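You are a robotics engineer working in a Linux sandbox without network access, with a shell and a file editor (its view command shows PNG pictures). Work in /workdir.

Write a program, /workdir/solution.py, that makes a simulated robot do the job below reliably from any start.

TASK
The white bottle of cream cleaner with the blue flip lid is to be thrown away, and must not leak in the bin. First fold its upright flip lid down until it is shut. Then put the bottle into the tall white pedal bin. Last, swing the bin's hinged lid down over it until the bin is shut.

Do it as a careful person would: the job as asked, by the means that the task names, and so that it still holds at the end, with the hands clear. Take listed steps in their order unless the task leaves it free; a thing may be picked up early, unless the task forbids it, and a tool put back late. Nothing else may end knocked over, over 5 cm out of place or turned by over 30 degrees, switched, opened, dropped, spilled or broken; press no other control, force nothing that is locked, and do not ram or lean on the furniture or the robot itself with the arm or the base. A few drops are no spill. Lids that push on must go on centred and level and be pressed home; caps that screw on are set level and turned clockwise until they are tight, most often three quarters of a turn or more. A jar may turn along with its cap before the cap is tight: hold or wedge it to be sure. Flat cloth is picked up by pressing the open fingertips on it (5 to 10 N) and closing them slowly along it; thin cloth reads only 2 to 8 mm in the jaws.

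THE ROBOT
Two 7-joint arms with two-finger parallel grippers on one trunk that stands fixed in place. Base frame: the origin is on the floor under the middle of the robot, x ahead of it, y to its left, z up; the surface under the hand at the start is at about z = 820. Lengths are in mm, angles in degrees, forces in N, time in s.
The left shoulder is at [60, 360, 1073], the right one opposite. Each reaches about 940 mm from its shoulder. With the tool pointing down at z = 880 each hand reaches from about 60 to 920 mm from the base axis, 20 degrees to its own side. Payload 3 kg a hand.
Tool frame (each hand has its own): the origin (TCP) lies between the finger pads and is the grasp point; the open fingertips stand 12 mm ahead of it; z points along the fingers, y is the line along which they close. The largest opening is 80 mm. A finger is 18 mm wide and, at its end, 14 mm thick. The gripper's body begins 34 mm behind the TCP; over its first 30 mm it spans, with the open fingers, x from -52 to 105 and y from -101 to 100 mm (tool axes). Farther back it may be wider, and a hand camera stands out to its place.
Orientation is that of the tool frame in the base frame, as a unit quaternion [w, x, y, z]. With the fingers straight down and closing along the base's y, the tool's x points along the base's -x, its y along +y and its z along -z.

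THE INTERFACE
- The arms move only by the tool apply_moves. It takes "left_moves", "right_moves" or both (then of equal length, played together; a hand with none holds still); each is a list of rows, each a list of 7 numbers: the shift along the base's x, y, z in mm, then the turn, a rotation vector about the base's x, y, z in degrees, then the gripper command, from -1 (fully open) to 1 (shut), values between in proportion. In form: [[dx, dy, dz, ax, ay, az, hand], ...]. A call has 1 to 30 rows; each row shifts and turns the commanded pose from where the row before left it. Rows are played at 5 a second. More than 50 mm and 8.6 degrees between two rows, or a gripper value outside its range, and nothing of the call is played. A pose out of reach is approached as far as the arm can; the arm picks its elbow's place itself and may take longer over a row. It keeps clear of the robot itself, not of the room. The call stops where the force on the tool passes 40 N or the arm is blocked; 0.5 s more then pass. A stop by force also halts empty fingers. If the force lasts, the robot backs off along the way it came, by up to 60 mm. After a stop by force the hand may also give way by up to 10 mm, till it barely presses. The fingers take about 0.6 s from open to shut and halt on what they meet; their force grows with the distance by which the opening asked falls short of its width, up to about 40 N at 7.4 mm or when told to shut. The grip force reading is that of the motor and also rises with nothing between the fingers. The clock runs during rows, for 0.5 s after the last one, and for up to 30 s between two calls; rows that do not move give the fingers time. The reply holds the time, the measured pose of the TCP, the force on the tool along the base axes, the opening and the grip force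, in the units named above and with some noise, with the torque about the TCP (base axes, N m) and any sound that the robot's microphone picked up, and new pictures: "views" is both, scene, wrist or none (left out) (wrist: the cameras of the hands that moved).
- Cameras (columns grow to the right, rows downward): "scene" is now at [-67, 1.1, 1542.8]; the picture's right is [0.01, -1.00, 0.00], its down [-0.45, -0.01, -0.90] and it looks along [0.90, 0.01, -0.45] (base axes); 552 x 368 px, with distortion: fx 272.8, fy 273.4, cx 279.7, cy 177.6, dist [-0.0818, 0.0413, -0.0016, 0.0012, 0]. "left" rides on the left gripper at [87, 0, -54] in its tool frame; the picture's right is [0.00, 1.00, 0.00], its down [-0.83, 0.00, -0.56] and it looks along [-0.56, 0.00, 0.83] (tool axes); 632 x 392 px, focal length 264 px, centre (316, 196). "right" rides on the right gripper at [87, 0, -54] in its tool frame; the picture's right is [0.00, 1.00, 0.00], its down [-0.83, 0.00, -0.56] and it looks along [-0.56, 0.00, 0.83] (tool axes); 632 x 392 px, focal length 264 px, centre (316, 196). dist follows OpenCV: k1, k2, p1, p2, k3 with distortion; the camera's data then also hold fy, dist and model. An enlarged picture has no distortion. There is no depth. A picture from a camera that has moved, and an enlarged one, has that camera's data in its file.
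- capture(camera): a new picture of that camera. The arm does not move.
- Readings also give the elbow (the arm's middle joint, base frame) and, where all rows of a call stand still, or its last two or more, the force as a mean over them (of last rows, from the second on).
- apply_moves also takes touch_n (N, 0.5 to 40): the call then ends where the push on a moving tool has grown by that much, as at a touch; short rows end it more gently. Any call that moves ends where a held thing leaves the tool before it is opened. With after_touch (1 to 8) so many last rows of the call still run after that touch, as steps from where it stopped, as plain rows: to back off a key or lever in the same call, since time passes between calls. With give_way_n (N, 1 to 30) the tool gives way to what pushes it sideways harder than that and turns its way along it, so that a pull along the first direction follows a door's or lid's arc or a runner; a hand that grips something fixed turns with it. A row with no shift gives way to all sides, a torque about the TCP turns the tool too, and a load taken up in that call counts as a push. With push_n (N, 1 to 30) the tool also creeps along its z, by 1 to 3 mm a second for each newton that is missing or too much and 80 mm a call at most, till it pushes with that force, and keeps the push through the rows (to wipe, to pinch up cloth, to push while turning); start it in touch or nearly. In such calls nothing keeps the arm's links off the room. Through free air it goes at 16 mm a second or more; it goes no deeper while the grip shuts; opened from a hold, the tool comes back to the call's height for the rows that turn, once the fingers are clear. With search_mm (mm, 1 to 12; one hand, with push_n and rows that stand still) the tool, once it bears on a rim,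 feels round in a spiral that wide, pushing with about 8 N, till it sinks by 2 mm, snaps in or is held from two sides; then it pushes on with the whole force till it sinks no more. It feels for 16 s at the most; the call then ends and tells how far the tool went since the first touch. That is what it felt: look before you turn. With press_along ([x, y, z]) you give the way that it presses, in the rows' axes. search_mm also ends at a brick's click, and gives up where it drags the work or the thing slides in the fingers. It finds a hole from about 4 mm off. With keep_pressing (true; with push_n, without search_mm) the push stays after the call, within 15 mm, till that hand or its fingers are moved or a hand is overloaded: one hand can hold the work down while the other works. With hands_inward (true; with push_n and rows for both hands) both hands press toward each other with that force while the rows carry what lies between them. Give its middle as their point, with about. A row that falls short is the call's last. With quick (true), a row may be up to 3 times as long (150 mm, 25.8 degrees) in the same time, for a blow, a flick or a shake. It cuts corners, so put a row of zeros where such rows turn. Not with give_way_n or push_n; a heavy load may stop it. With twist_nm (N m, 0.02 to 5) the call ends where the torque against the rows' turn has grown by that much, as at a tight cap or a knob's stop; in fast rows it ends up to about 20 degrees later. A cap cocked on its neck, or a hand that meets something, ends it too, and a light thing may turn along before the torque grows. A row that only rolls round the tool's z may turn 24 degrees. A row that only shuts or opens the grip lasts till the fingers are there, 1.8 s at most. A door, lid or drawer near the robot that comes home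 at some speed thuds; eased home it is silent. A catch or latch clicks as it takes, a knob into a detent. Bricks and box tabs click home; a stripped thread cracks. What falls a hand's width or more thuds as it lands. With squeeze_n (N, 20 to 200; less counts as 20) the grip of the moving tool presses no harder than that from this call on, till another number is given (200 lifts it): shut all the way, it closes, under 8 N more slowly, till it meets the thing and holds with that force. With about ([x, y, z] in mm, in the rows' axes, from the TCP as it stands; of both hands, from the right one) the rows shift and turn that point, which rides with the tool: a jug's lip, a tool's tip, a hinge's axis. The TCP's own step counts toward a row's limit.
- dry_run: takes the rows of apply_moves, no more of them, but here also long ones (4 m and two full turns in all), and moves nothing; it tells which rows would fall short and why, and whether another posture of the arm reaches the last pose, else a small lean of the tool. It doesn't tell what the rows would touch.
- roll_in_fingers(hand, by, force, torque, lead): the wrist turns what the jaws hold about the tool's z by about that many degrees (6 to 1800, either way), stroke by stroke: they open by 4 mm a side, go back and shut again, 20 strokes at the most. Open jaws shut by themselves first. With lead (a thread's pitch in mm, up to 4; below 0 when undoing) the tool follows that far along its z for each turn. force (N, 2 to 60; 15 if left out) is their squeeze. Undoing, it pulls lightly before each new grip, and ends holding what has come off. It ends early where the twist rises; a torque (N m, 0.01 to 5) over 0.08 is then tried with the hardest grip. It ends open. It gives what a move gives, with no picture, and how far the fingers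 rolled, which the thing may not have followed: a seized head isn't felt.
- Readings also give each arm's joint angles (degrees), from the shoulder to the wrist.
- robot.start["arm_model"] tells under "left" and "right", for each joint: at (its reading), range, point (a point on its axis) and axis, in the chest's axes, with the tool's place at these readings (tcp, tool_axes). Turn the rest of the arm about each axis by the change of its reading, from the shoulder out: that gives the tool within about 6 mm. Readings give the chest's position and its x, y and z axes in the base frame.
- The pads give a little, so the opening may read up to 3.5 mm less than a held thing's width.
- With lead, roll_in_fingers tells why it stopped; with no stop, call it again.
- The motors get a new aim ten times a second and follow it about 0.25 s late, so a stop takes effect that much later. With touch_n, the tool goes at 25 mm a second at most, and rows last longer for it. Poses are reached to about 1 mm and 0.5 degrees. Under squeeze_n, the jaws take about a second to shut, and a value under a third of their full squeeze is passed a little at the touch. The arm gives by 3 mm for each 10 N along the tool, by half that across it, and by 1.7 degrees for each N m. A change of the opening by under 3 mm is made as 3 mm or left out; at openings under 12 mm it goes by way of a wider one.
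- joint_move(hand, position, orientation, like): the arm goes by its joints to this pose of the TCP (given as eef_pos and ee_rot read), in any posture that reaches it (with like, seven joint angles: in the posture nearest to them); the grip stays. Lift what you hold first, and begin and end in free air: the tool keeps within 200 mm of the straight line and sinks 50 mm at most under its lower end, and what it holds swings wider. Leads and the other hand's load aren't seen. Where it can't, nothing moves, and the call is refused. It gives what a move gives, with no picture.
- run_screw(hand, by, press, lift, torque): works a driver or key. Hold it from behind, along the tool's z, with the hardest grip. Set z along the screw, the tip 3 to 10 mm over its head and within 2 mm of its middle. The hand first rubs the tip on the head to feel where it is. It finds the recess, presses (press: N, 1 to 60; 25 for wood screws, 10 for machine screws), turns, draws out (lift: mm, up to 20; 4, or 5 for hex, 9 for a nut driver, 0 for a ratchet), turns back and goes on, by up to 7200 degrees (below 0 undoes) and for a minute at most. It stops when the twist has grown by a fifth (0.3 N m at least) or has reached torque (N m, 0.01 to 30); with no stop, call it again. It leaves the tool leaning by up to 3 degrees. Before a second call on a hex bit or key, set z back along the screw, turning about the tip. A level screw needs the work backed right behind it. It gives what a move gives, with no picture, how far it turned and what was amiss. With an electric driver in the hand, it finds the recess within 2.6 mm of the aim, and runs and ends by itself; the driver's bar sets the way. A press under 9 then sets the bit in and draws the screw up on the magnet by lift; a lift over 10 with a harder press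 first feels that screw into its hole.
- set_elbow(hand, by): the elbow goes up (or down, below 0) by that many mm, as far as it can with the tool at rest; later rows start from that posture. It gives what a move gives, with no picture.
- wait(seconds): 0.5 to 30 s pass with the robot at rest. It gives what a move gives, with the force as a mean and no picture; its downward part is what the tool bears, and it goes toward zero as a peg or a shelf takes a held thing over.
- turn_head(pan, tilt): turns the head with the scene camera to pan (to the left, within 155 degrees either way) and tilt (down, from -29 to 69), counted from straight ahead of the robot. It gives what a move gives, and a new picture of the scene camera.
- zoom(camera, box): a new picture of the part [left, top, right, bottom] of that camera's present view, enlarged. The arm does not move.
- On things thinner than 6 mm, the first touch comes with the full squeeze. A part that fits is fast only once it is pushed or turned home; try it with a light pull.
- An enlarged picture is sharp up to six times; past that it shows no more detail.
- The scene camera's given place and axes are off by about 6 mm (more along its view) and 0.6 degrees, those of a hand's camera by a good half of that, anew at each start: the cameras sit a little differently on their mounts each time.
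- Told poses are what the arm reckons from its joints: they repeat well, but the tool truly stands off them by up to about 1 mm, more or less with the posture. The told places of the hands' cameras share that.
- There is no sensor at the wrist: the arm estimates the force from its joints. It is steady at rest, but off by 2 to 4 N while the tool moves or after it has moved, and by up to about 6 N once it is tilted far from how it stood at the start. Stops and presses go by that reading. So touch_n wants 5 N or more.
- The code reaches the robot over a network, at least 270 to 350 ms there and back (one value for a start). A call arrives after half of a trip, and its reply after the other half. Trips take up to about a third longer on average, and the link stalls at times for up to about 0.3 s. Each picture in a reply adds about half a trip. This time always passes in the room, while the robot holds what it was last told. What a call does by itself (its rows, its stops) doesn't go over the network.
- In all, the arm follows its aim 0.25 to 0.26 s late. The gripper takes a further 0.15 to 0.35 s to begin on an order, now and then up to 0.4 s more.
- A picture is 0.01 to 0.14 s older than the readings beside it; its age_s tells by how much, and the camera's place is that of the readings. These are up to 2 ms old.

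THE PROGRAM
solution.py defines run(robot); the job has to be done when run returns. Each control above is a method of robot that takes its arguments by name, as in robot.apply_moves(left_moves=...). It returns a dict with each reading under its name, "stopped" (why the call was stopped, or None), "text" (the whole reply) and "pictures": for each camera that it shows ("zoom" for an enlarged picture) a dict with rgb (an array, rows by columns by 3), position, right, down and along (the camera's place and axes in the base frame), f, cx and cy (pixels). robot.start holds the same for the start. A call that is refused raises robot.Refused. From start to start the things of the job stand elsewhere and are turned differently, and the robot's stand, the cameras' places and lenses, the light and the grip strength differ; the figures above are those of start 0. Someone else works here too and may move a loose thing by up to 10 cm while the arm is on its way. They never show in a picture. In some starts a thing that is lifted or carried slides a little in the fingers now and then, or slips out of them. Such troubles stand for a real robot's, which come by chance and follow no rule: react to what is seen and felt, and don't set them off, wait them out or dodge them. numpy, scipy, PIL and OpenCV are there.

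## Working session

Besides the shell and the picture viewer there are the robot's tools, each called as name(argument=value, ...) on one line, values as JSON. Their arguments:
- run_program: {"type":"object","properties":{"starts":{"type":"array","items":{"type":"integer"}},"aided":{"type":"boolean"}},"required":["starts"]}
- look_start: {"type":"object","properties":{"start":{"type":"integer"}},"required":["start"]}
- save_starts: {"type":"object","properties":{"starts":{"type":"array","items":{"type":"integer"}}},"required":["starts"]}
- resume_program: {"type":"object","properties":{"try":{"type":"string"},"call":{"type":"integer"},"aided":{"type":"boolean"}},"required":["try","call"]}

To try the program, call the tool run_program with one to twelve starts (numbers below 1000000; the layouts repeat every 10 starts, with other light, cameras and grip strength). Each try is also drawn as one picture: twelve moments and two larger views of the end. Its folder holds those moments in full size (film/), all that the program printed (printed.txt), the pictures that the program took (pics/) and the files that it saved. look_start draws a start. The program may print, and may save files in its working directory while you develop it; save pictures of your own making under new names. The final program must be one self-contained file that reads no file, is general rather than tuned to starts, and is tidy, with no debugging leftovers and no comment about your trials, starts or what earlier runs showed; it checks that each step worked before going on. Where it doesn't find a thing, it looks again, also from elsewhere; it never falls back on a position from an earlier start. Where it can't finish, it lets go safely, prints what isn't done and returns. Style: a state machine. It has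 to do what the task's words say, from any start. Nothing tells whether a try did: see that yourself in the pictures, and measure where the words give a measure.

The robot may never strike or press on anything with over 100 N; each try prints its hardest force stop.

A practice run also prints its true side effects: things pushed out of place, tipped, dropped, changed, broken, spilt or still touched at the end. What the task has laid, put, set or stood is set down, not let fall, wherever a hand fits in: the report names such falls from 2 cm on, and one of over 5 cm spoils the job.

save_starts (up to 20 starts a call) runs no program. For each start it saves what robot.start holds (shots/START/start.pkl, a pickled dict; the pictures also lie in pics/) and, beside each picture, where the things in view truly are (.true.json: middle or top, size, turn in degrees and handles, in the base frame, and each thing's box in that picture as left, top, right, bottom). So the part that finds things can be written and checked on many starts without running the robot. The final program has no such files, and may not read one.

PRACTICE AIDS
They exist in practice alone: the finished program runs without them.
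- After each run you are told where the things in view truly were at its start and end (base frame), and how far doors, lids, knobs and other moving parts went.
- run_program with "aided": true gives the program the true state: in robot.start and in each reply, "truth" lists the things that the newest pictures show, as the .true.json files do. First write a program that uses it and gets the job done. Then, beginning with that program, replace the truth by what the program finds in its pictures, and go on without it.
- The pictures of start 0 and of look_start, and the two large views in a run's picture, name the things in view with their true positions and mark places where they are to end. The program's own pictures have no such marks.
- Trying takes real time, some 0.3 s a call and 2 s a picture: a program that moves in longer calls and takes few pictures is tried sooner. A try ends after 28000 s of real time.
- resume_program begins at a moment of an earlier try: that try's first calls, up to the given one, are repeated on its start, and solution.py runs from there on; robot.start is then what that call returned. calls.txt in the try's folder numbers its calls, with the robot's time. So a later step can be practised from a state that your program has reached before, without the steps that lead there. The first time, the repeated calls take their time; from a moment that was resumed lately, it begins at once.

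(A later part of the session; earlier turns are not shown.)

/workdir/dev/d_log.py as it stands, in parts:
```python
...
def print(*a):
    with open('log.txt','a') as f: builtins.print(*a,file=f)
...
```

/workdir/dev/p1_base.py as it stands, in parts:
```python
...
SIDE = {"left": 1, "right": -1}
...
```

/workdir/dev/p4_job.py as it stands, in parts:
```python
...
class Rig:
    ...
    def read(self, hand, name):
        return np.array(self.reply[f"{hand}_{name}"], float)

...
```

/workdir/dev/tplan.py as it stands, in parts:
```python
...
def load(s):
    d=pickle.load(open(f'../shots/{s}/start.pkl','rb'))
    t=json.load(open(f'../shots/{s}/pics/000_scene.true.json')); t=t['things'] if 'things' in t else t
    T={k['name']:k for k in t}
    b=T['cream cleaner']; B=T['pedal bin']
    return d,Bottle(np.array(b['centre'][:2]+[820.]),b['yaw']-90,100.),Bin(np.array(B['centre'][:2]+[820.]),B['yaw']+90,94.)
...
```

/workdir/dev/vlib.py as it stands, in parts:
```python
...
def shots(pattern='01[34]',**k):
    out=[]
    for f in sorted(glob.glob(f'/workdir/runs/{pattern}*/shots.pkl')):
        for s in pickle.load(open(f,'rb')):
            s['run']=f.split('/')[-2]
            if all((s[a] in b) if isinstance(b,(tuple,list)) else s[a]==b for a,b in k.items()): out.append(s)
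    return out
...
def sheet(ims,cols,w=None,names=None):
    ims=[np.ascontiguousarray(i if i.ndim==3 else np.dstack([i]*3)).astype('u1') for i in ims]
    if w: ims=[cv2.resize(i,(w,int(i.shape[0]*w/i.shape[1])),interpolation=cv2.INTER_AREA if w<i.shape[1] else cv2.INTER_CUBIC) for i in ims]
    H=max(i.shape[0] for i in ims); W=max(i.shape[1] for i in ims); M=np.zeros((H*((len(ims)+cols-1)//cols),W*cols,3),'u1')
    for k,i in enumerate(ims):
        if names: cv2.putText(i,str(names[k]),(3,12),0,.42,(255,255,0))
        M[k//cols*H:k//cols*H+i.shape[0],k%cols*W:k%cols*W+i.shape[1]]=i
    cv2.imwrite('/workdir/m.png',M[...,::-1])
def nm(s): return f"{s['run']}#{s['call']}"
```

```bash
cd /workdir/dev; cat p4_job.py; cat p2_vision.py; cat d_truth.py; cat d_log.py; cat vlib.py; cat ../res.py
```

```text
# ======================================================================================
# The job
# ======================================================================================


class Setback(Exception):
    """A step didn't work. The job gets its hands clear, looks again and goes on."""


class Rig:
    """The robot, with the poses and jaw openings that its hands were last told."""

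    def __init__(self, robot):
        self.robot, self.reply = robot, robot.start
        self.chains = {hand: Chain(robot.start, hand) for hand in SIDE}
        self.poses = {hand: self.measured_pose(hand, 0.0) for hand in SIDE}
        self.jaws = {hand: self.read(hand, "grip_width") for hand in SIDE}
        self.mounts = {hand: np.zeros(6) for hand in SIDE}

    def read(self, hand, name):
        return np.array(self.reply[f"{hand}_{name}"], float)

    def posture(self, hand):
        return np.radians(self.read(hand, "joint angles"))

    def measured_pose(self, hand, near_yaw):
        axes = Rotation.from_quat(np.roll(self.read(hand, "ee_rot"), -1)).as_matrix()
        pose = pose_of(self.read(hand, "eef_pos"), axes)
        pose[3] = near_yaw + wrap(pose[3] - near_yaw)
        return pose

    def outline(self, hand):
        """A few large spheres round an arm."""
        chain, some = self.chains[hand], [1, 4, 7, 10, 13, 19, 32, 36, 37, 42, 45]
        return np.column_stack([chain.body(self.posture(hand)[None])[0, some], chain.radii[some] + 25.0])

    def look(self, camera):
        reply = self.robot.capture(camera=camera)
        return View(reply["pictures"][camera], self.mounts.get(camera))

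    def zoom(self, camera, view, point, size):
        """An enlarged picture of what lies within size of a point."""
        height, width = view.rgb.shape[:2]
        half = np.array([width / height, 1.0]) * np.clip(view.scale(point) * size, height / 12, height / 2)
        middle = np.clip(view.project(point), half, [width, height] - half)
        box = np.concatenate([np.ceil(middle - half), np.floor(middle + half)])
        reply = self.robot.zoom(camera=camera, box=box.astype(int).tolist())
        return View(reply["pictures"]["zoom"], self.mounts.get(camera))

    def step_through(self, hand, poses, **options):
        """Play one row for each pose. Returns why the arm stopped early, or None."""
        for first in range(0, len(poses), 30):
            path = np.vstack([self.poses[hand], poses[first:first + 30]])
            axes = pose_axes(path)
            turns = Rotation.from_matrix(axes[1:] @ axes[:-1].swapaxes(1, 2)).as_rotvec(degrees=True)
            grip = np.full(len(turns), np.clip(1.0 - self.jaws[hand] / 40.0, -1.0, 1.0))
            rows = np.column_stack([np.diff(path[:, :3], axis=0), turns, grip])
            self.reply = self.robot.apply_moves(**{f"{hand}_moves": rows.tolist()}, **options)
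            measured, self.poses[hand] = self.measured_pose(hand, path[-1, 3]), path[-1]
            if self.reply["stopped"] or "out of reach" in self.reply["text"]:
                self.poses[hand] = measured
                return self.reply["stopped"] or "out of reach"
        return None

    def follow(self, hand, *legs, fastest=48.0, **options):
        """Move along legs of a plan, the slower the less room there is."""
        poses = np.vstack([self.poses[hand]] + [leg.poses[1:] for leg in legs])
        room = ndimage.minimum_filter1d(np.concatenate([leg.room for leg in legs]), 2)
        stride = np.minimum(np.maximum(1.4 * room, 11.0), fastest)
        angle = length(np.diff(poses[:, 3:], axis=0)) + abs(np.diff(poses[:, 3])) * 0.2
        rows = np.maximum(np.maximum(length(np.diff(poses[:, :3], axis=0)), 3.0 * angle) / stride, angle / 8.0)
        clock = np.concatenate([[0.0], np.cumsum(rows + 1e-6)])
        ticks = np.linspace(0.0, clock[-1], int(np.ceil(clock[-1])) + 1)[1:]
        return self.step_through(hand, np.column_stack([np.interp(ticks, clock, p) for p in poses.T]), **options)

    def shift(self, hand, offset, stride, **options):
        count = max(1, int(np.ceil(length(offset) / stride)))
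        steps = np.outer(np.arange(1, count + 1) / count, offset)
        return self.step_through(hand, shifted(self.poses[hand], steps), **options)

    def set_jaws(self, hand, opening):
        self.jaws[hand] = opening
        self.step_through(hand, self.poses[hand][None])
        return self.read(hand, "grip_width")

    def holds_cap(self, hand):
        return abs(self.read(hand, "grip_width") - 2.0 * CAP_RADIUS) < 5.0


class Job:
    """The state machine. Each state is a method that returns the next state."""

    MAX_STATES = 60
    MAX_SETBACKS = 8

    def __init__(self, robot):
        self.rig, self.rng = Rig(robot), np.random.default_rng(0)
        self.bin = self.bottle = self.counter = self.seen_bin = None
        self.carry_plan = self.spot = None
        self.done = []

    def run(self):
        state, setbacks = self.draw_back, 0
        for _ in range(self.MAX_STATES):
            try:
                state = state()
            except (Setback, self.rig.robot.Refused) as trouble:
                print(f"Setback in {state.__name__}: {trouble}")
                setbacks += 1
                state = self.get_clear if setbacks < self.MAX_SETBACKS else None
            if state is None:
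                break

    # ---- Getting about ----

    def planner(self, hand):
        other = self.rig.outline("left" if hand == "right" else "right")
        return Planner(hand, self.rig.chains[hand], self.rig.posture(hand), self.rig.poses[hand],
                       Room(self.bin, self.bottle, other), self.rng)

    def play(self, plan, *names, **options):
        trouble = self.rig.follow(plan.hand, *(plan.legs[name] for name in names), **options)
        if trouble:
            raise Setback(trouble)

    def travel(self, hand, goal, posture=None):
        if length(goal - self.rig.poses[hand]) < 0.5:
            return
        for _ in range(3):
            plan = self.planner(hand).route(goal, posture=posture)
            if plan.feasible:
                return self.play(plan, "route")
        raise Setback(f"no free way for the {hand} hand")

    def go_to_start(self, plan):
        """Bring the plan's hand to where the plan begins, with the other hand at rest."""
        if not plan.feasible:
            raise Setback("no hand can reach")
        other = "left" if plan.hand == "right" else "right"
        self.travel(other, rest_pose(other))
        self.travel(plan.hand, plan.legs["start"].poses[-1], plan.legs["start"].q)

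    def best_hand(self, make_plan, point, good):
        """The plan of the hand that is nearer to a point if it is good, else the better one."""
        plans = []
        for hand in sorted(SIDE, key=lambda hand: length(self.rig.chains[hand].shoulder - point)):
            planner = self.planner(hand)
            planner.room.other = planner.room.other[:1]
            plans.append(make_plan(planner))
            if plans[-1].rank < good:
                break
        return min(plans, key=lambda plan: plan.rank)

    def look_at_bottle(self, hand):
        """Measure the bottle with the hand's camera. Returns how far it is from where it was thought."""
        bottle = fit_bottle(self.rig.look(hand), self.bottle)
        if bottle is None:
            raise Setback("the bottle isn't where it was")
        moved, self.bottle = length(bottle.foot - self.bottle.foot), bottle
        return moved

    def hover_over_bottle(self, plan, make_plan):
        """Go to a plan's start, look at the bottle from there, and plan anew for what is seen."""
        for _ in range(4):
            self.go_to_start(plan)
            moved = self.look_at_bottle(plan.hand)
            plan, before = make_plan(self.planner(plan.hand), plan.settings), self.rig.poses[plan.hand]
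            if moved < 25.0 and length(plan.legs["start"].poses[-1] - before) < 40.0:
                break
        self.go_to_start(plan)
        return plan

    def take_cap(self, plan):
        self.play(plan, "reach", fastest=22.0)
        self.rig.set_jaws(plan.hand, SHUT)
        if not self.rig.holds_cap(plan.hand):
            raise Setback("the jaws missed the cap")

    def set_down(self, plan, *names):
        """Carry the bottle along the legs, feel for the ground over the last bit and let go."""
        legs = [plan.legs[name] for name in names]
        end = legs[-1].poses[-1]
        poses = legs[-1].poses.copy()
        poses[:, 2] = np.maximum(poses[:, 2], end[2] + 10.0)
        trouble = self.rig.follow(plan.hand, *legs[:-1], replace(legs[-1], poses=poses))
        if trouble or not self.rig.holds_cap(plan.hand):
            raise Setback(trouble or "the bottle slipped out")
        self.rig.shift(plan.hand, -15.0 * UP, 2.5, touch_n=6.0)
        self.rig.set_jaws(plan.hand, OPEN)
        self.play(plan, "leave", fastest=30.0)

    # ---- The states ----

    def draw_back(self):
        """Both hands come back from the counter, out of the head camera's sight."""
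        for hand in SIDE:
            start = self.rig.poses[hand]
            count = int(length(rest_pose(hand) - start) / 45.0) + 1
            self.rig.step_through(hand, np.linspace(start, rest_pose(hand), count + 1)[1:])
        return self.find_bin

    def find_bin(self):
        view = self.rig.look("scene")
        self.bin = find_bin(view)
        self.bin = self.seen_bin = fit_bin([self.rig.zoom("scene", view, self.bin.foot + 380.0 * UP, 330.0)], self.bin)
        self.bottle = find_bottle(view, self.bin)
        self.bottle = fit_bottle(self.rig.zoom("scene", view, self.bottle.foot + 130.0 * UP, 160.0), self.bottle)
        self.counter = Counter(view, self.bottle, self.bin)
        return self.measure_bin

    def measure_bin(self):
        """Two looks with the hand turned between them tell the bin's place and the camera's error."""
        plan = self.best_hand(Planner.view_of_bin, self.bin.foot, 25.0)
        self.go_to_start(plan)
        views = [self.rig.look(plan.hand)]
        self.go_to_start(self.planner(plan.hand).view_of_bin(unlike=self.rig.poses[plan.hand][3]))
        views.append(self.rig.look(plan.hand))
        self.bin = fit_bin(views, self.bin)
        return self.fold_flip_lid

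    def fold_flip_lid(self):
        plan = self.best_hand(lambda planner: planner.fold(self.bottle), self.bottle.foot, 20.0)
        hand = plan.hand
        plan = self.hover_over_bottle(plan, lambda planner, guess: planner.fold(self.bottle, guess))
        self.rig.set_jaws(hand, SHUT)
        self.play(plan, "reach", fastest=22.0)
        self.play(plan, "sweep", fastest=7.0)
        shut = plan.legs["press"].poses[-1]
        self.rig.shift(hand, shut[:3] - 4.0 * UP - self.rig.poses[hand][:3], 1.5, touch_n=12.0)
        print("   press height", self.rig.read(hand, "eef_pos")[2] - shut[2])
        self.play(plan, "leave", fastest=30.0)
        self.rig.set_jaws(hand, OPEN)
        self.look_at_bottle(hand)
        if self.bottle.flip > 12.0:
            return self.fold_flip_lid
        return self.choose_hand

    def choose_hand(self):
        """Find a hand that can take the bottle into the bin, if need be from another spot."""
        plan = self.best_hand(lambda planner: planner.carry(self.bottle), self.bottle.foot, 22.0)
        self.carry_plan = plan
        if plan.rank < 30.0:
            return self.put_in_bin
        other = self.best_hand(lambda planner: planner.carry(self.bottle, self.counter), self.bin.foot, 22.0)
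        if other.rank + 10.0 > plan.rank:
            return self.put_in_bin
        self.spot = self.bottle.foot + np.append(other.settings[:2], 0.0)
        self.carry_plan = other
        return self.move_bottle

    def move_bottle(self):
        plan = self.best_hand(lambda planner: planner.move_over(self.bottle, self.spot), self.bottle.foot, 20.0)
        plan = self.hover_over_bottle(plan, lambda planner, guess: planner.move_over(self.bottle, self.spot, guess))
        self.take_cap(plan)
        self.set_down(plan, "lift", "lower")
        self.bottle = replace(self.bottle, foot=self.spot, facing=self.bottle.facing + plan.settings[2])
        self.look_at_bottle(plan.hand)
        if self.bottle.flip > 12.0:
            return self.fold_flip_lid
        self.travel(plan.hand, rest_pose(plan.hand)) if plan.hand != self.carry_plan.hand else None
        self.carry_plan = self.planner(self.carry_plan.hand).carry(self.bottle, guess=self.carry_plan.settings)
        return self.put_in_bin

    def put_in_bin(self):
        plan = self.hover_over_bottle(
            self.carry_plan, lambda planner, guess: planner.carry(self.bottle, guess=guess, rounds=4))
        self.rig.look("scene")
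        self.take_cap(plan)
        self.set_down(plan, "lift", "over", "lower")
        end = plan.legs["lower"].poses[-1]
        self.bottle = replace(self.bottle, foot=np.append(end[:2], COUNTER_Z + BIN_FLOOR))
        self.look_at_bottle(plan.hand)
        self.go_to_start(self.planner(plan.hand).view_of_bin())
        self.bin = fit_bin([self.rig.look(plan.hand)], self.bin)
        return self.shut_bin

    def shut_bin(self):
        self.bottle = None
        plan = self.best_hand(Planner.shut_bin, self.bin.pivot, 14.0)
        self.rig.jaws[plan.hand] = TAB_GAP
        self.go_to_start(plan)
        self.rig.look(plan.hand)
        self.play(plan, "reach")
        self.play(plan, "swing", fastest=18.0)
        self.play(plan, "settle", fastest=3.0)
        self.bin = replace(self.bin, lid=0.0)
        self.play(plan, "leave")
        self.travel(plan.hand, rest_pose(plan.hand))
        self.rig.look("scene")
        return None

    def get_clear(self):
        self.rig.look("scene")
        return None


def run(robot):
    Job(robot).run()

# ======================================================================================
# Vision
# ======================================================================================


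class View:
    """A picture and its camera. mount corrects the camera: a shift and a turn in its own axes."""

    def __init__(self, picture, mount=None):
        self.picture, self.rgb = picture, np.asarray(picture["rgb"])
        self.told = np.array([picture[axis] for axis in ("right", "down", "along")], float).T
        self.focus = np.array([picture["f"], picture.get("fy") or picture["f"]], float)
        self.middle = np.array([picture["cx"], picture["cy"]], float)
        self.lens = np.array(picture["dist"] if picture.get("dist") is not None else np.zeros(5), float)
        self.grey = cv2.cvtColor(self.rgb, cv2.COLOR_RGB2GRAY).astype(np.float32)
        self.remount(np.zeros(6) if mount is None else mount)

    def remount(self, mount):
        self.position = np.array(self.picture["position"], float) + self.told @ mount[:3]
        self.axes = self.told @ turn(mount[3:])

    def scale(self, points):
        """Pixels per mm at the points."""
        return self.focus[0] / np.maximum((points - self.position) @ self.axes[:, 2], 1.0)

    def project(self, points):
        local = (points - self.position) @ self.axes
        x, y = np.moveaxis(np.clip(local[..., :2] / np.maximum(local[..., 2:], 1.0), -3.0, 3.0), -1, 0)
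        k1, k2, p1, p2, _ = self.lens
        r2 = x * x + y * y
        gain = 1.0 + k1 * r2 + k2 * r2 * r2
        bent = [x * gain + 2 * p1 * x * y + p2 * (r2 + 2 * x * x),
                y * gain + 2 * p2 * x * y + p1 * (r2 + 2 * y * y)]
        return np.stack(bent, axis=-1) * self.focus + self.middle

    def rays(self, pixels):
        pixels = np.asarray(pixels, float)
        flat = cv2.undistortPoints(((pixels - self.middle) / self.focus).reshape(-1, 1, 2), np.eye(3), self.lens)
        return unit(np.column_stack([flat[:, 0], np.ones(len(flat))]) @ self.axes.T).reshape(pixels.shape[:-1] + (3,))

    def on_level(self, pixels, z):
        """Where the pixels' rays meet a level plane."""
        rays = self.rays(pixels)
        return self.position + rays * (z - self.position[2]) / np.minimum(rays[..., 2:], -1e-3)

    def sample(self, points, image=None):
        """An image's values where the points appear, NaN outside the picture."""
        pixels = np.moveaxis(self.project(points) - 0.5, -1, 0)[::-1]
        return ndimage.map_coordinates(self.grey if image is None else image, pixels, order=1, cval=np.nan)


# ---- dev: vision replaced by truth ----
class View:
    def __init__(s,p,mount=None): s.p=p; s.rgb=p['rgb']
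    def scale(s,pt): return s.p['f']/((pt-s.p['position'])@s.p['along'])
    def project(s,pt):
        r=pt-s.p['position']; return np.array([s.p['cx'],s.p['cy']])+s.scale(pt)*np.array([r@s.p['right'],r@s.p['down']])
def find_bin(v): return true_bin()
def fit_bin(v,g): return true_bin()
def find_bottle(v,b): return true_bottle()
def fit_bottle(v,g): return true_bottle()
class Counter:
    def __init__(s,v,bot,bn): s.e=bn.foot[0]-127
    def shortfall(s,a,b): return np.maximum(s.e+52-b[:,0],0)+np.maximum(b[:,0]-s.e-230,0)

# ---- dev: logging ----
import builtins, pickle, time, traceback
np.set_printoptions(precision=1,suppress=True,linewidth=200)
def print(*a):
    with open('log.txt','a') as f: builtins.print(*a,file=f)
TRUTH={}; SHOTS=[]; STATE=['']
def true_bin():
    B=TRUTH['pedal bin']; L=TRUTH['pedal bin lid']
    return Bin(np.array(B['centre'][:2]+[820.]),float(bearing(np.cross(L['axis'],UP))),L['now'])
def true_bottle():
    b=TRUTH['cream cleaner']; f=TRUTH['cream cleaner flip lid']
    return Bottle(np.array(b['centre'][:2]+[b['foot_top_z'][0]]),float(bearing(np.cross(UP,f['axis']))),f['now'])
class Spy:
    def __init__(s,r): s.r=r; s.start=r.start; s.Refused=r.Refused; s.n=0; s.last=r.start; s.note(r.start); s.prev=None
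    def note(s,o):
        for t in o.get('truth') or []: TRUTH[t['name']]=t
    def __getattr__(s,name):
        def call(**k):
            o=getattr(s.r,name)(**k); s.n+=1; s.note(o)
            if 'left_eef_pos' in o: s.last=o
            for cam,p in (o.get('pictures') or {}).items():
                SHOTS.append(dict(state=STATE[0],call=s.n,cam=k.get('camera',cam),zoom=cam=='zoom',pic=p,truth={n:t for n,t in TRUTH.items() if 'cream' in n or 'pedal' in n},fresh=[t['name'] for t in o.get('truth') or []],
                    read={n:v for n,v in s.last.items() if n.startswith(('left_','right_'))}))
            extra=[l for l in o['text'].split('\n') if l.startswith('heard') or 'reach' in l or 'slid' in l]
            if name=='apply_moves':
                h='left' if 'left_moves' in k else 'right'
                print(f"  #{s.n} [{o['t']:.1f}] {h} {len(k[h+'_moves'])}r p",np.array(o[h+'_eef_pos']),'F',o[h+'_wrist_force'],'w',o[h+'_grip_width'],o[h+'_grasp_force'],'q',np.round(o[h+'_joint angles']).astype(int).tolist(),(o['stopped'] or '')[:80],*[e[:150] for e in extra])
            else: print(f"  #{s.n} {name}",k,*extra)
            if 'cream cleaner' in TRUTH and 'pedal bin lid' in TRUTH and 'cream cleaner flip lid' in TRUTH:
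                b=TRUTH['cream cleaner']; now=f"bottle {b['centre']} tilt {b['tilt']} flip {TRUTH['cream cleaner flip lid']['now']} bin {TRUTH['pedal bin']['centre'][:2]} {TRUTH['pedal bin']['yaw']} lid {TRUTH['pedal bin lid']['now']}"
                if now!=s.prev: print('        TRUTH',now); s.prev=now
            return o
        return call
def _wrap_plan(name):
    f=getattr(Planner,name)
    def g(self,*a,**k):
        t=time.process_time(); p=f(self,*a,**k)
        if name!='route' or p.settings is not None: print(f"    plan {name} {p.hand} cost {p.cost:.1f} fault {p.fault:.1f} t {time.process_time()-t:.1f}",' '.join(f'{n}:{l.room.min():.0f}' for n,l in p.legs.items()),'' if name=='route' else np.round(p.settings).astype(int).tolist(), 'q',np.round(np.degrees(list(p.legs.values())[0].q)).astype(int).tolist())
        return p
    setattr(Planner,name,g)
for _n in [n for n in vars(Planner) if not n.startswith('_') and n not in ('search','outward','take')]: _wrap_plan(_n)
def _wrap_state(name):
    f=getattr(Job,name)
    def g(self):
        STATE[0]=name; print('STATE',name); return f(self)
    g.__name__=name; setattr(Job,name,g)
_names=list(vars(Job))
for _n in _names[_names.index('draw_back'):]:
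    if callable(getattr(Job,_n)) and not _n.startswith('_'): _wrap_state(_n)
_run=run
def run(robot):
    try: _run(Spy(robot))
    except Exception: print(traceback.format_exc()); raise
    finally: pickle.dump(SHOTS,open('shots.pkl','wb'))
import sys,time,pickle,json,glob,builtins
exec(open('/workdir/dev/p1_base.py').read())
import os
if os.path.exists('/workdir/dev/p2_vision.py'): exec(open('/workdir/dev/p2_vision.py').read())
np.set_printoptions(precision=1,suppress=True,linewidth=190)
def tbin(T):
    B=T['pedal bin']; L=T['pedal bin lid']
    return Bin(np.array(B['centre'][:2]+[820.]),float(bearing(np.cross(L['axis'],UP))),L['now'])
def tbot(T):
    b=T['cream cleaner']; f=T['cream cleaner flip lid']
    return Bottle(np.array(b['centre'][:2]+[b['foot_top_z'][0]]),float(bearing(np.cross(UP,f['axis']))),f['now'])
def shots(pattern='01[34]',**k):
    out=[]
    for f in sorted(glob.glob(f'/workdir/runs/{pattern}*/shots.pkl')):
        for s in pickle.load(open(f,'rb')):
            s['run']=f.split('/')[-2]
            if all((s[a] in b) if isinstance(b,(tuple,list)) else s[a]==b for a,b in k.items()): out.append(s)
    return out
def starts():
    out=[]
    for s in sorted(int(d) for d in os.listdir('/workdir/shots')):
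        d=pickle.load(open(f'/workdir/shots/{s}/start.pkl','rb'))
        T={t['name']:t for t in json.load(open(f'/workdir/shots/{s}/pics/000_scene.true.json'))['things']}
        out.append(dict(pic=d['pictures']['scene'],truth=T,run=f's{s}',call=0,state='start',zoom=False,cam='scene'))
    return out
def sheet(ims,cols,w=None,names=None):
    ims=[np.ascontiguousarray(i if i.ndim==3 else np.dstack([i]*3)).astype('u1') for i in ims]
    if w: ims=[cv2.resize(i,(w,int(i.shape[0]*w/i.shape[1])),interpolation=cv2.INTER_AREA if w<i.shape[1] else cv2.INTER_CUBIC) for i in ims]
    H=max(i.shape[0] for i in ims); W=max(i.shape[1] for i in ims); M=np.zeros((H*((len(ims)+cols-1)//cols),W*cols,3),'u1')
    for k,i in enumerate(ims):
        if names: cv2.putText(i,str(names[k]),(3,12),0,.42,(255,255,0))
        M[k//cols*H:k//cols*H+i.shape[0],k%cols*W:k%cols*W+i.shape[1]]=i
    cv2.imwrite('/workdir/m.png',M[...,::-1])
def nm(s): return f"{s['run']}#{s['call']}"
import sys,glob,re
for d in sorted(glob.glob(f'/workdir/runs/{sys.argv[1]}*')):
    print('==',d.split('/')[-1]); L=open(d+'/log.txt').read().split('\n'); out=[]
    for l in L:
        if l.startswith('STATE'): out.append('|'+l[6:])
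        elif 'TRUTH' in l and '-t' in sys.argv: out.append('\n   '+l.strip()[6:]+'\n')
        elif 'Setback' in l or 'Error' in l or 'NOTE' in l or 'not done' in l.lower(): out.append('\n  !!'+l[:200]+'\n')
        elif 'heard' in l: out.append(l.split()[0]+':'+l.split('heard:')[1].strip()[:20])
        elif re.match(r'\s+plan (carry|shut|fold|move)',l) and '-p' in sys.argv: out.append('\n'+l[:l.index('[')]+'\n')
    print(' '.join(out).replace('\n \n','\n'))
```

```bash
cd /workdir/dev; cat > /tmp/a.py <<'E'
exec(open('/workdir/dev/vlib.py').read())
S=shots()
from collections import Counter as C
print(C((s['state'],s['cam'] if s['cam']=='scene' else 'wrist',s['zoom']) for s in S))
A=[s for s in S if s['state']=='find_bin' and not s['zoom']]
print([nm(s) for s in A])
sheet([s['pic']['rgb'] for s in A[:12]],3,552,[nm(s) for s in A])
print(A[0]['pic'].keys(), A[0]['truth'])
E
python3 /tmp/a.py
```

```text
Counter({('put_in_bin', 'wrist', False): 26, ('find_bin', 'scene', True): 20, ('measure_bin', 'wrist', False): 20, ('fold_flip_lid', 'wrist', False): 20, ('find_bin', 'scene', False): 10, ('put_in_bin', 'scene', False): 10, ('shut_bin', 'wrist', False): 8, ('move_bottle', 'wrist', False): 6, ('shut_bin', 'scene', False): 6, ('get_clear', 'scene', False): 4})
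['013_start0#3', '013_start3#3', '014_start1#3', '014_start2#3', '014_start4#3', '014_start5#3', '014_start6#3', '014_start7#3', '014_start8#3', '014_start9#3']
dict_keys(['position', 'right', 'down', 'along', 'f', 'cx', 'cy', 'fy', 'dist', 'model', 'age_s', 'rgb']) {'cream cleaner flip lid': {'name': 'cream cleaner flip lid', 'centre': [629.0, -266.0, 1046.0], 'handles': [[629.0, -266.0, 1068.0]], 'moves': 'turns', 'axis': [-0.95, 0.3, 0.0], 'pivot': [627.0, -273.0, 1027.0], 'now': 100.0, 'shut_open': [0.0, 150.0]}, 'cream cleaner': {'name': 'cream cleaner', 'centre': [621.0, -292.0, 923.0], 'size': [80.0, 46.0, 205.0], 'yaw': -17.0, 'tilt': 0, 'foot_top_z': [820.0, 1025.0]}, 'pedal bin': {'name': 'pedal bin', 'centre': [684.0, 177.0, 992.0], 'size': [250.0, 250.0, 345.0], 'yaw': 5.0, 'tilt': 0, 'foot_top_z': [820.0, 1165.0]}, 'pedal bin lid': {'name': 'pedal bin lid', 'centre': [671.0, 324.0, 1294.0], 'handles': [[671.0, 322.0, 1430.0]], 'moves': 'turns', 'axis': [-1.0, -0.09, 0.0], 'pivot': [673.0, 302.0, 1169.0], 'now': 94.0, 'shut_open': [0.0, 94.0]}}
```

View /workdir/m.png

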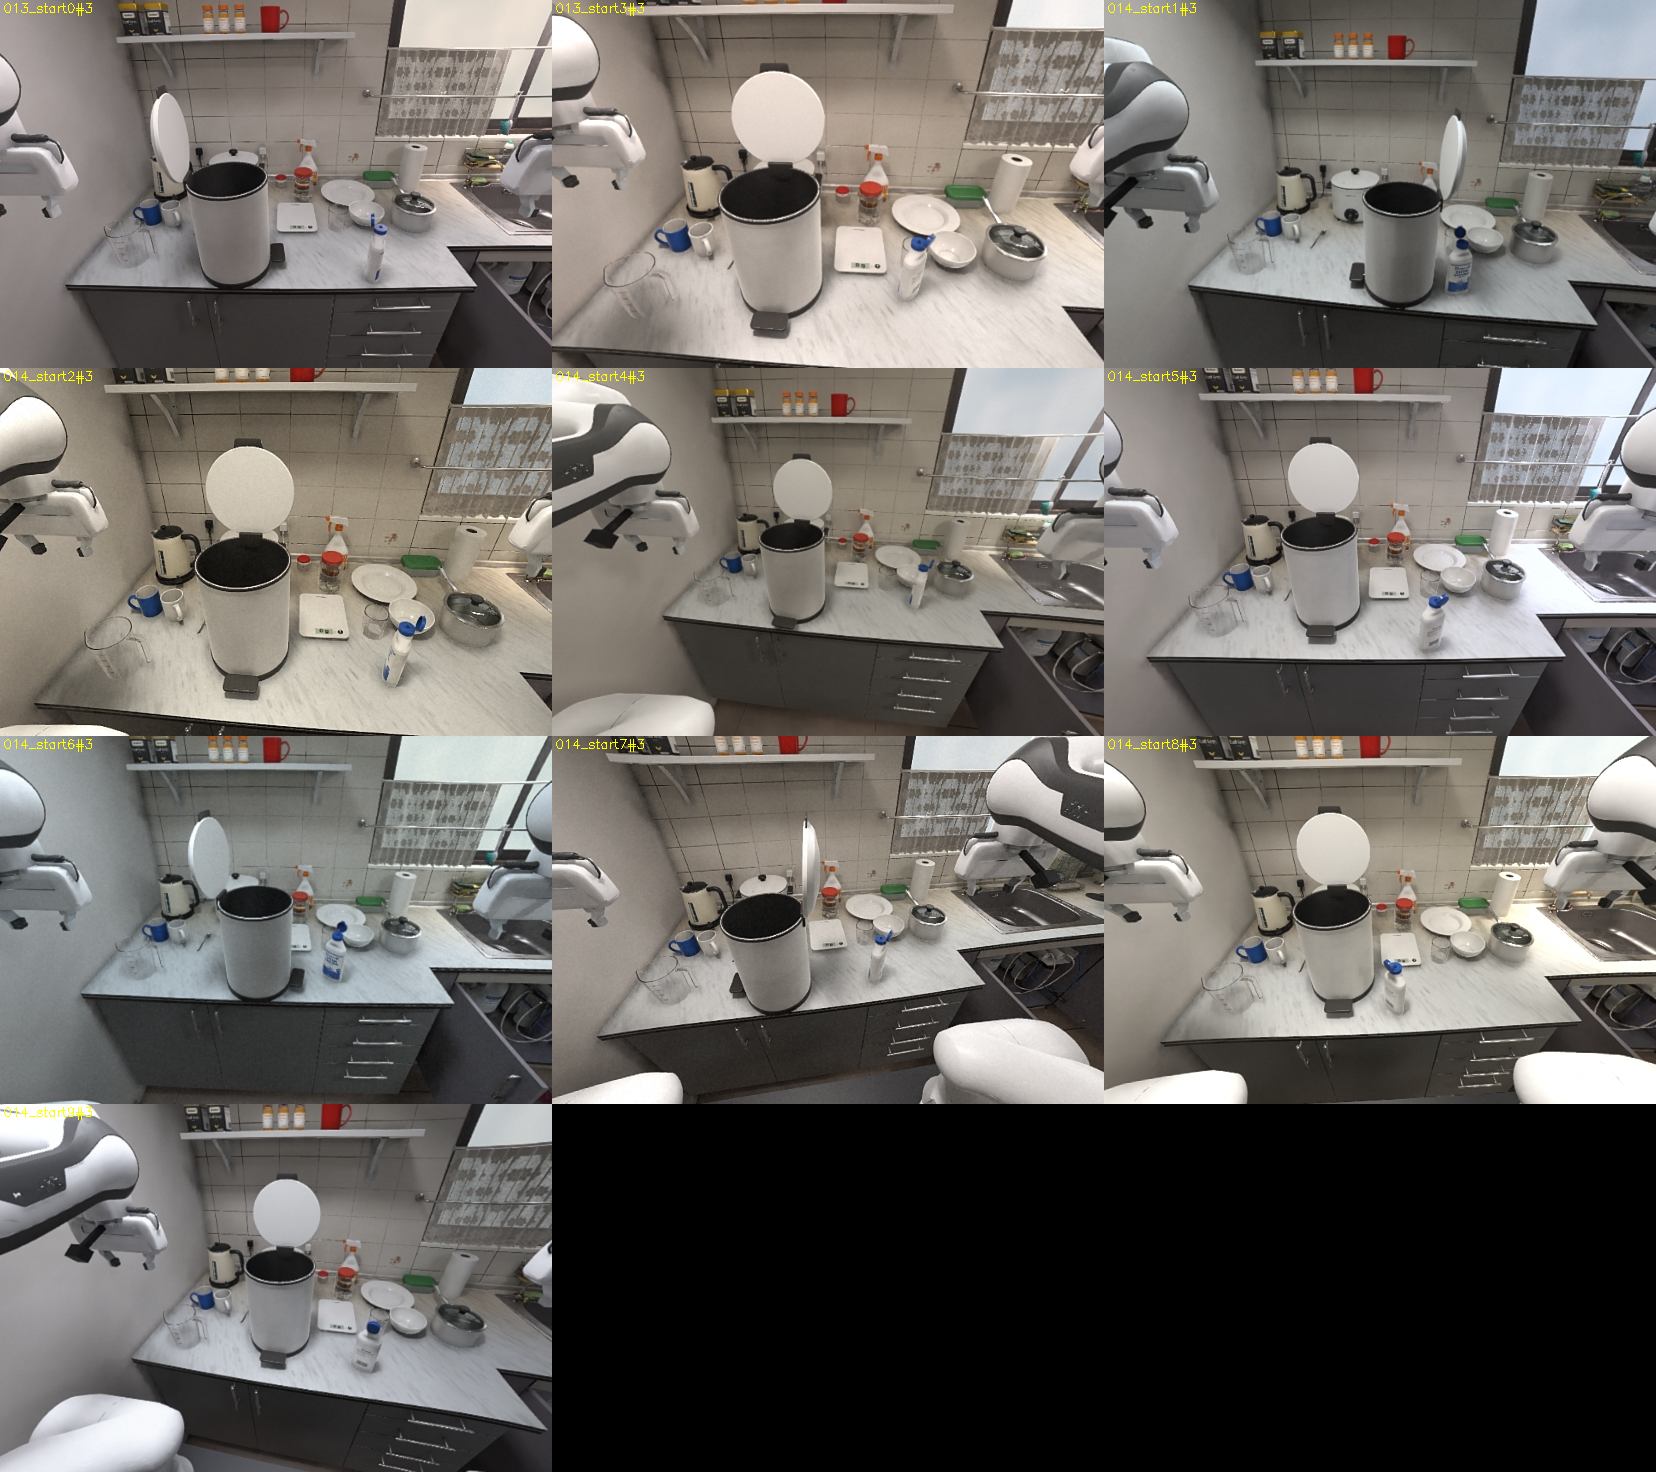

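```bash
cd /workdir/dev; cat > /tmp/a.py <<'E'
exec(open('/workdir/dev/vlib.py').read())
S=shots()
A=[s for s in S if s['state']=='measure_bin']
sheet([s['pic']['rgb'] for s in A],4,420,[nm(s) for s in A])
E
python3 /tmp/a.py
```

```text
(no output)
```

View /workdir/m.png

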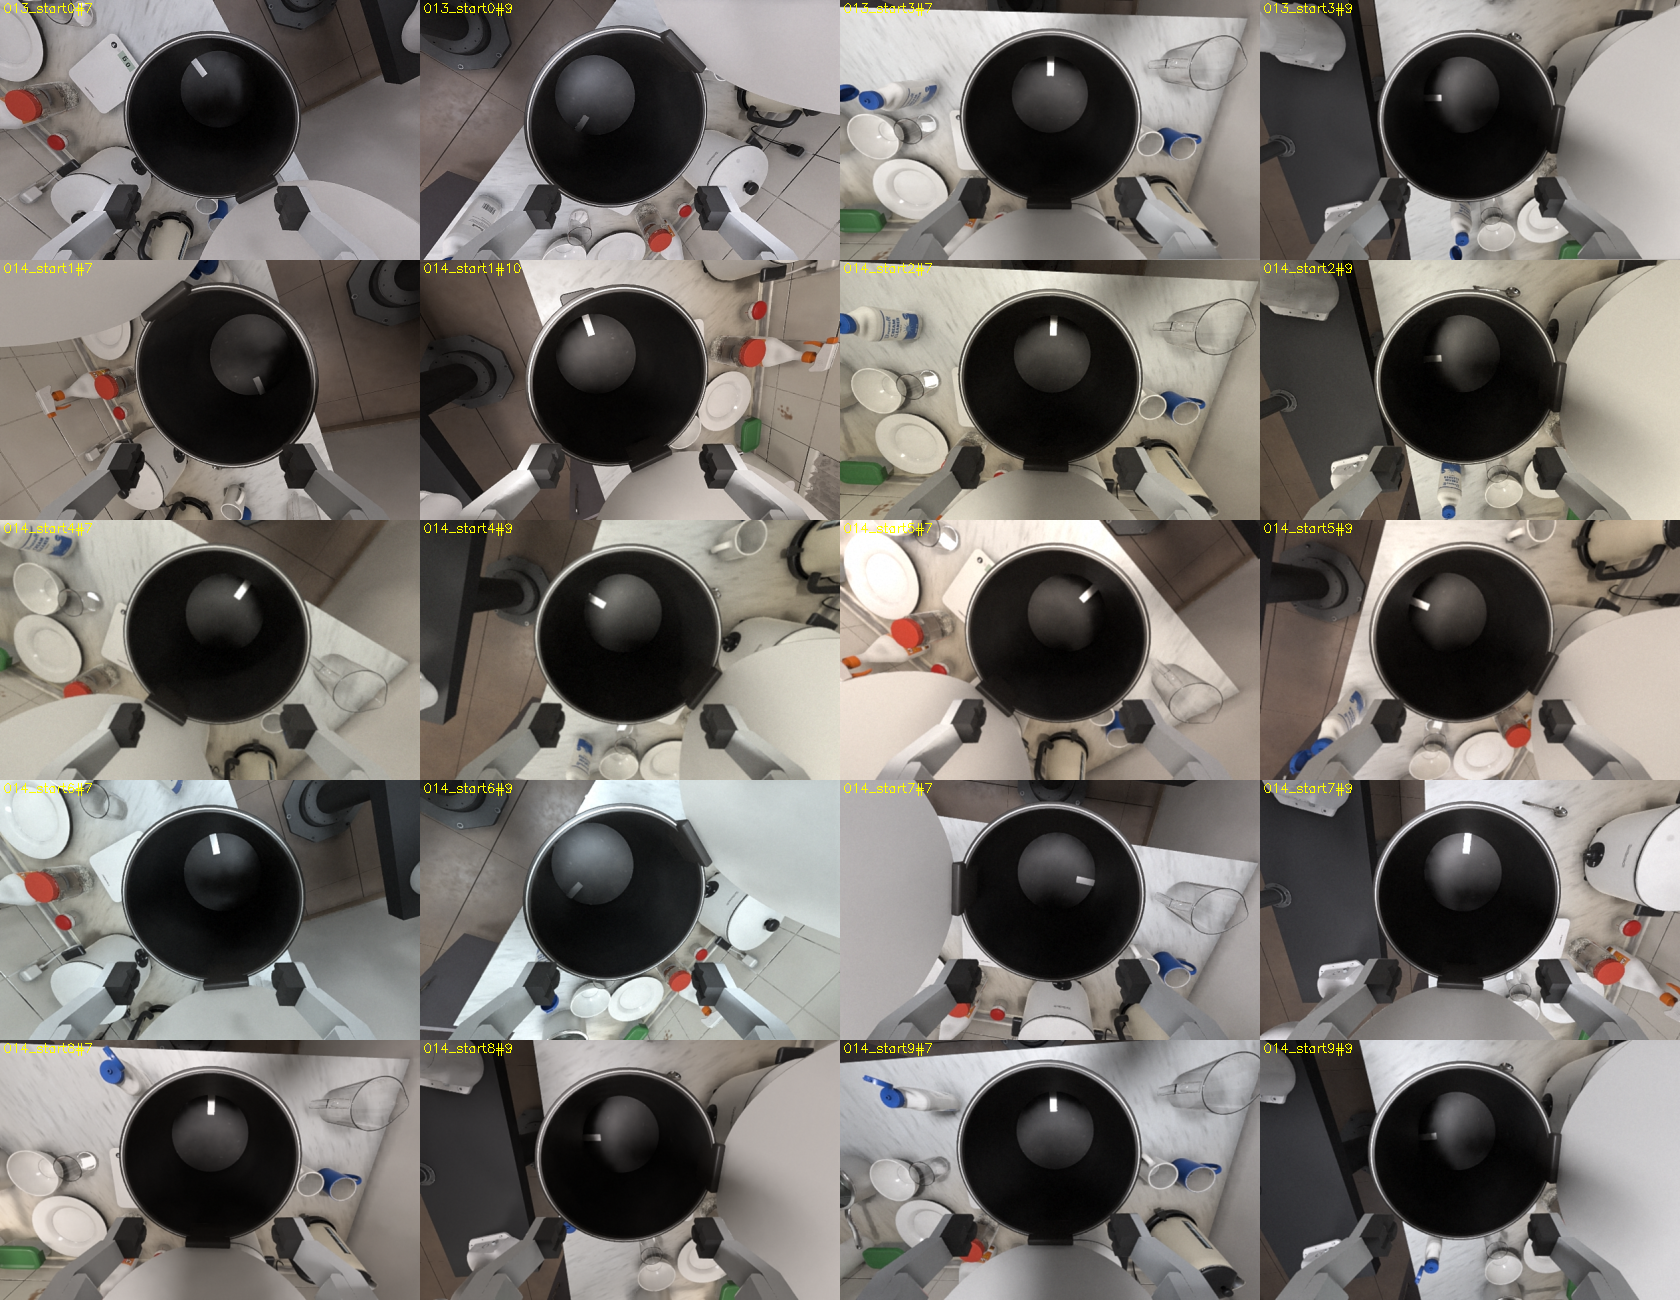

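```bash
cd /workdir/dev; cat > /tmp/a.py <<'E'
exec(open('/workdir/dev/vlib.py').read())
ims=[];names=[]
for s in range(20):
    d=pickle.load(open(f'/workdir/shots/{s}/start.pkl','rb'))
    for h in SIDE:
        p=d['pictures'][h]; R=Rotation.from_quat(np.roll(d[h+'_ee_rot'],-1)).as_matrix()
        if s<6: print(s,h,(np.array(p['position'])-d[h+'_eef_pos'])@R,np.round(np.array(p['along'])@R*100,1),p['f'],p['cx'],p['cy'],p.get('dist'),p['rgb'].shape)
        if s<6: ims.append(np.hstack([p['rgb'][260:392,100:240],p['rgb'][260:392,392:532]])); names.append(f'{s}{h}')
sheet(ims,3,560,names)
E
python3 /tmp/a.py
```

```text
0 left [ 86.3  -0.2 -53.8] [-56.3   0.   82.6] 264.3 316.0 196.0 None (392, 632, 3)
0 right [ 87.1   0.6 -53.7] [-56.3   0.   82.6] 264.3 316.0 196.0 None (392, 632, 3)
1 left [ 86.5  -0.6 -53.6] [-56.2   0.   82.7] 264.3 316.0 196.0 None (392, 632, 3)
1 right [ 87.    0.4 -53.7] [-56.2   0.   82.7] 264.3 316.0 196.0 None (392, 632, 3)
2 left [ 87.3  -0.2 -53.7] [-56.2   0.   82.7] 264.3 316.0 196.0 None (392, 632, 3)
2 right [ 85.7   0.5 -53.9] [-56.3   0.1  82.7] 264.3 316.0 196.0 None (392, 632, 3)
3 left [ 84.6  -0.2 -49.9] [-56.4   0.2  82.6] 264.3 316.0 196.0 None (392, 632, 3)
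3 right [ 85.8   0.6 -53.7] [-56.5   0.1  82.5] 264.3 316.0 196.0 None (392, 632, 3)
4 left [ 86.6   0.1 -53.7] [-56.3  -0.2  82.7] 264.3 316.0 196.0 None (392, 632, 3)
4 right [ 86.9  -0.5 -54.2] [-56.2  -0.4  82.7] 264.3 316.0 196.0 None (392, 632, 3)
5 left [ 86.4   0.8 -53.9] [-56.3  -0.   82.7] 264.3 316.0 196.0 None (392, 632, 3)
5 right [ 86.5  -0.9 -53.9] [-56.2   0.   82.7] 264.3 316.0 196.0 None (392, 632, 3)
```

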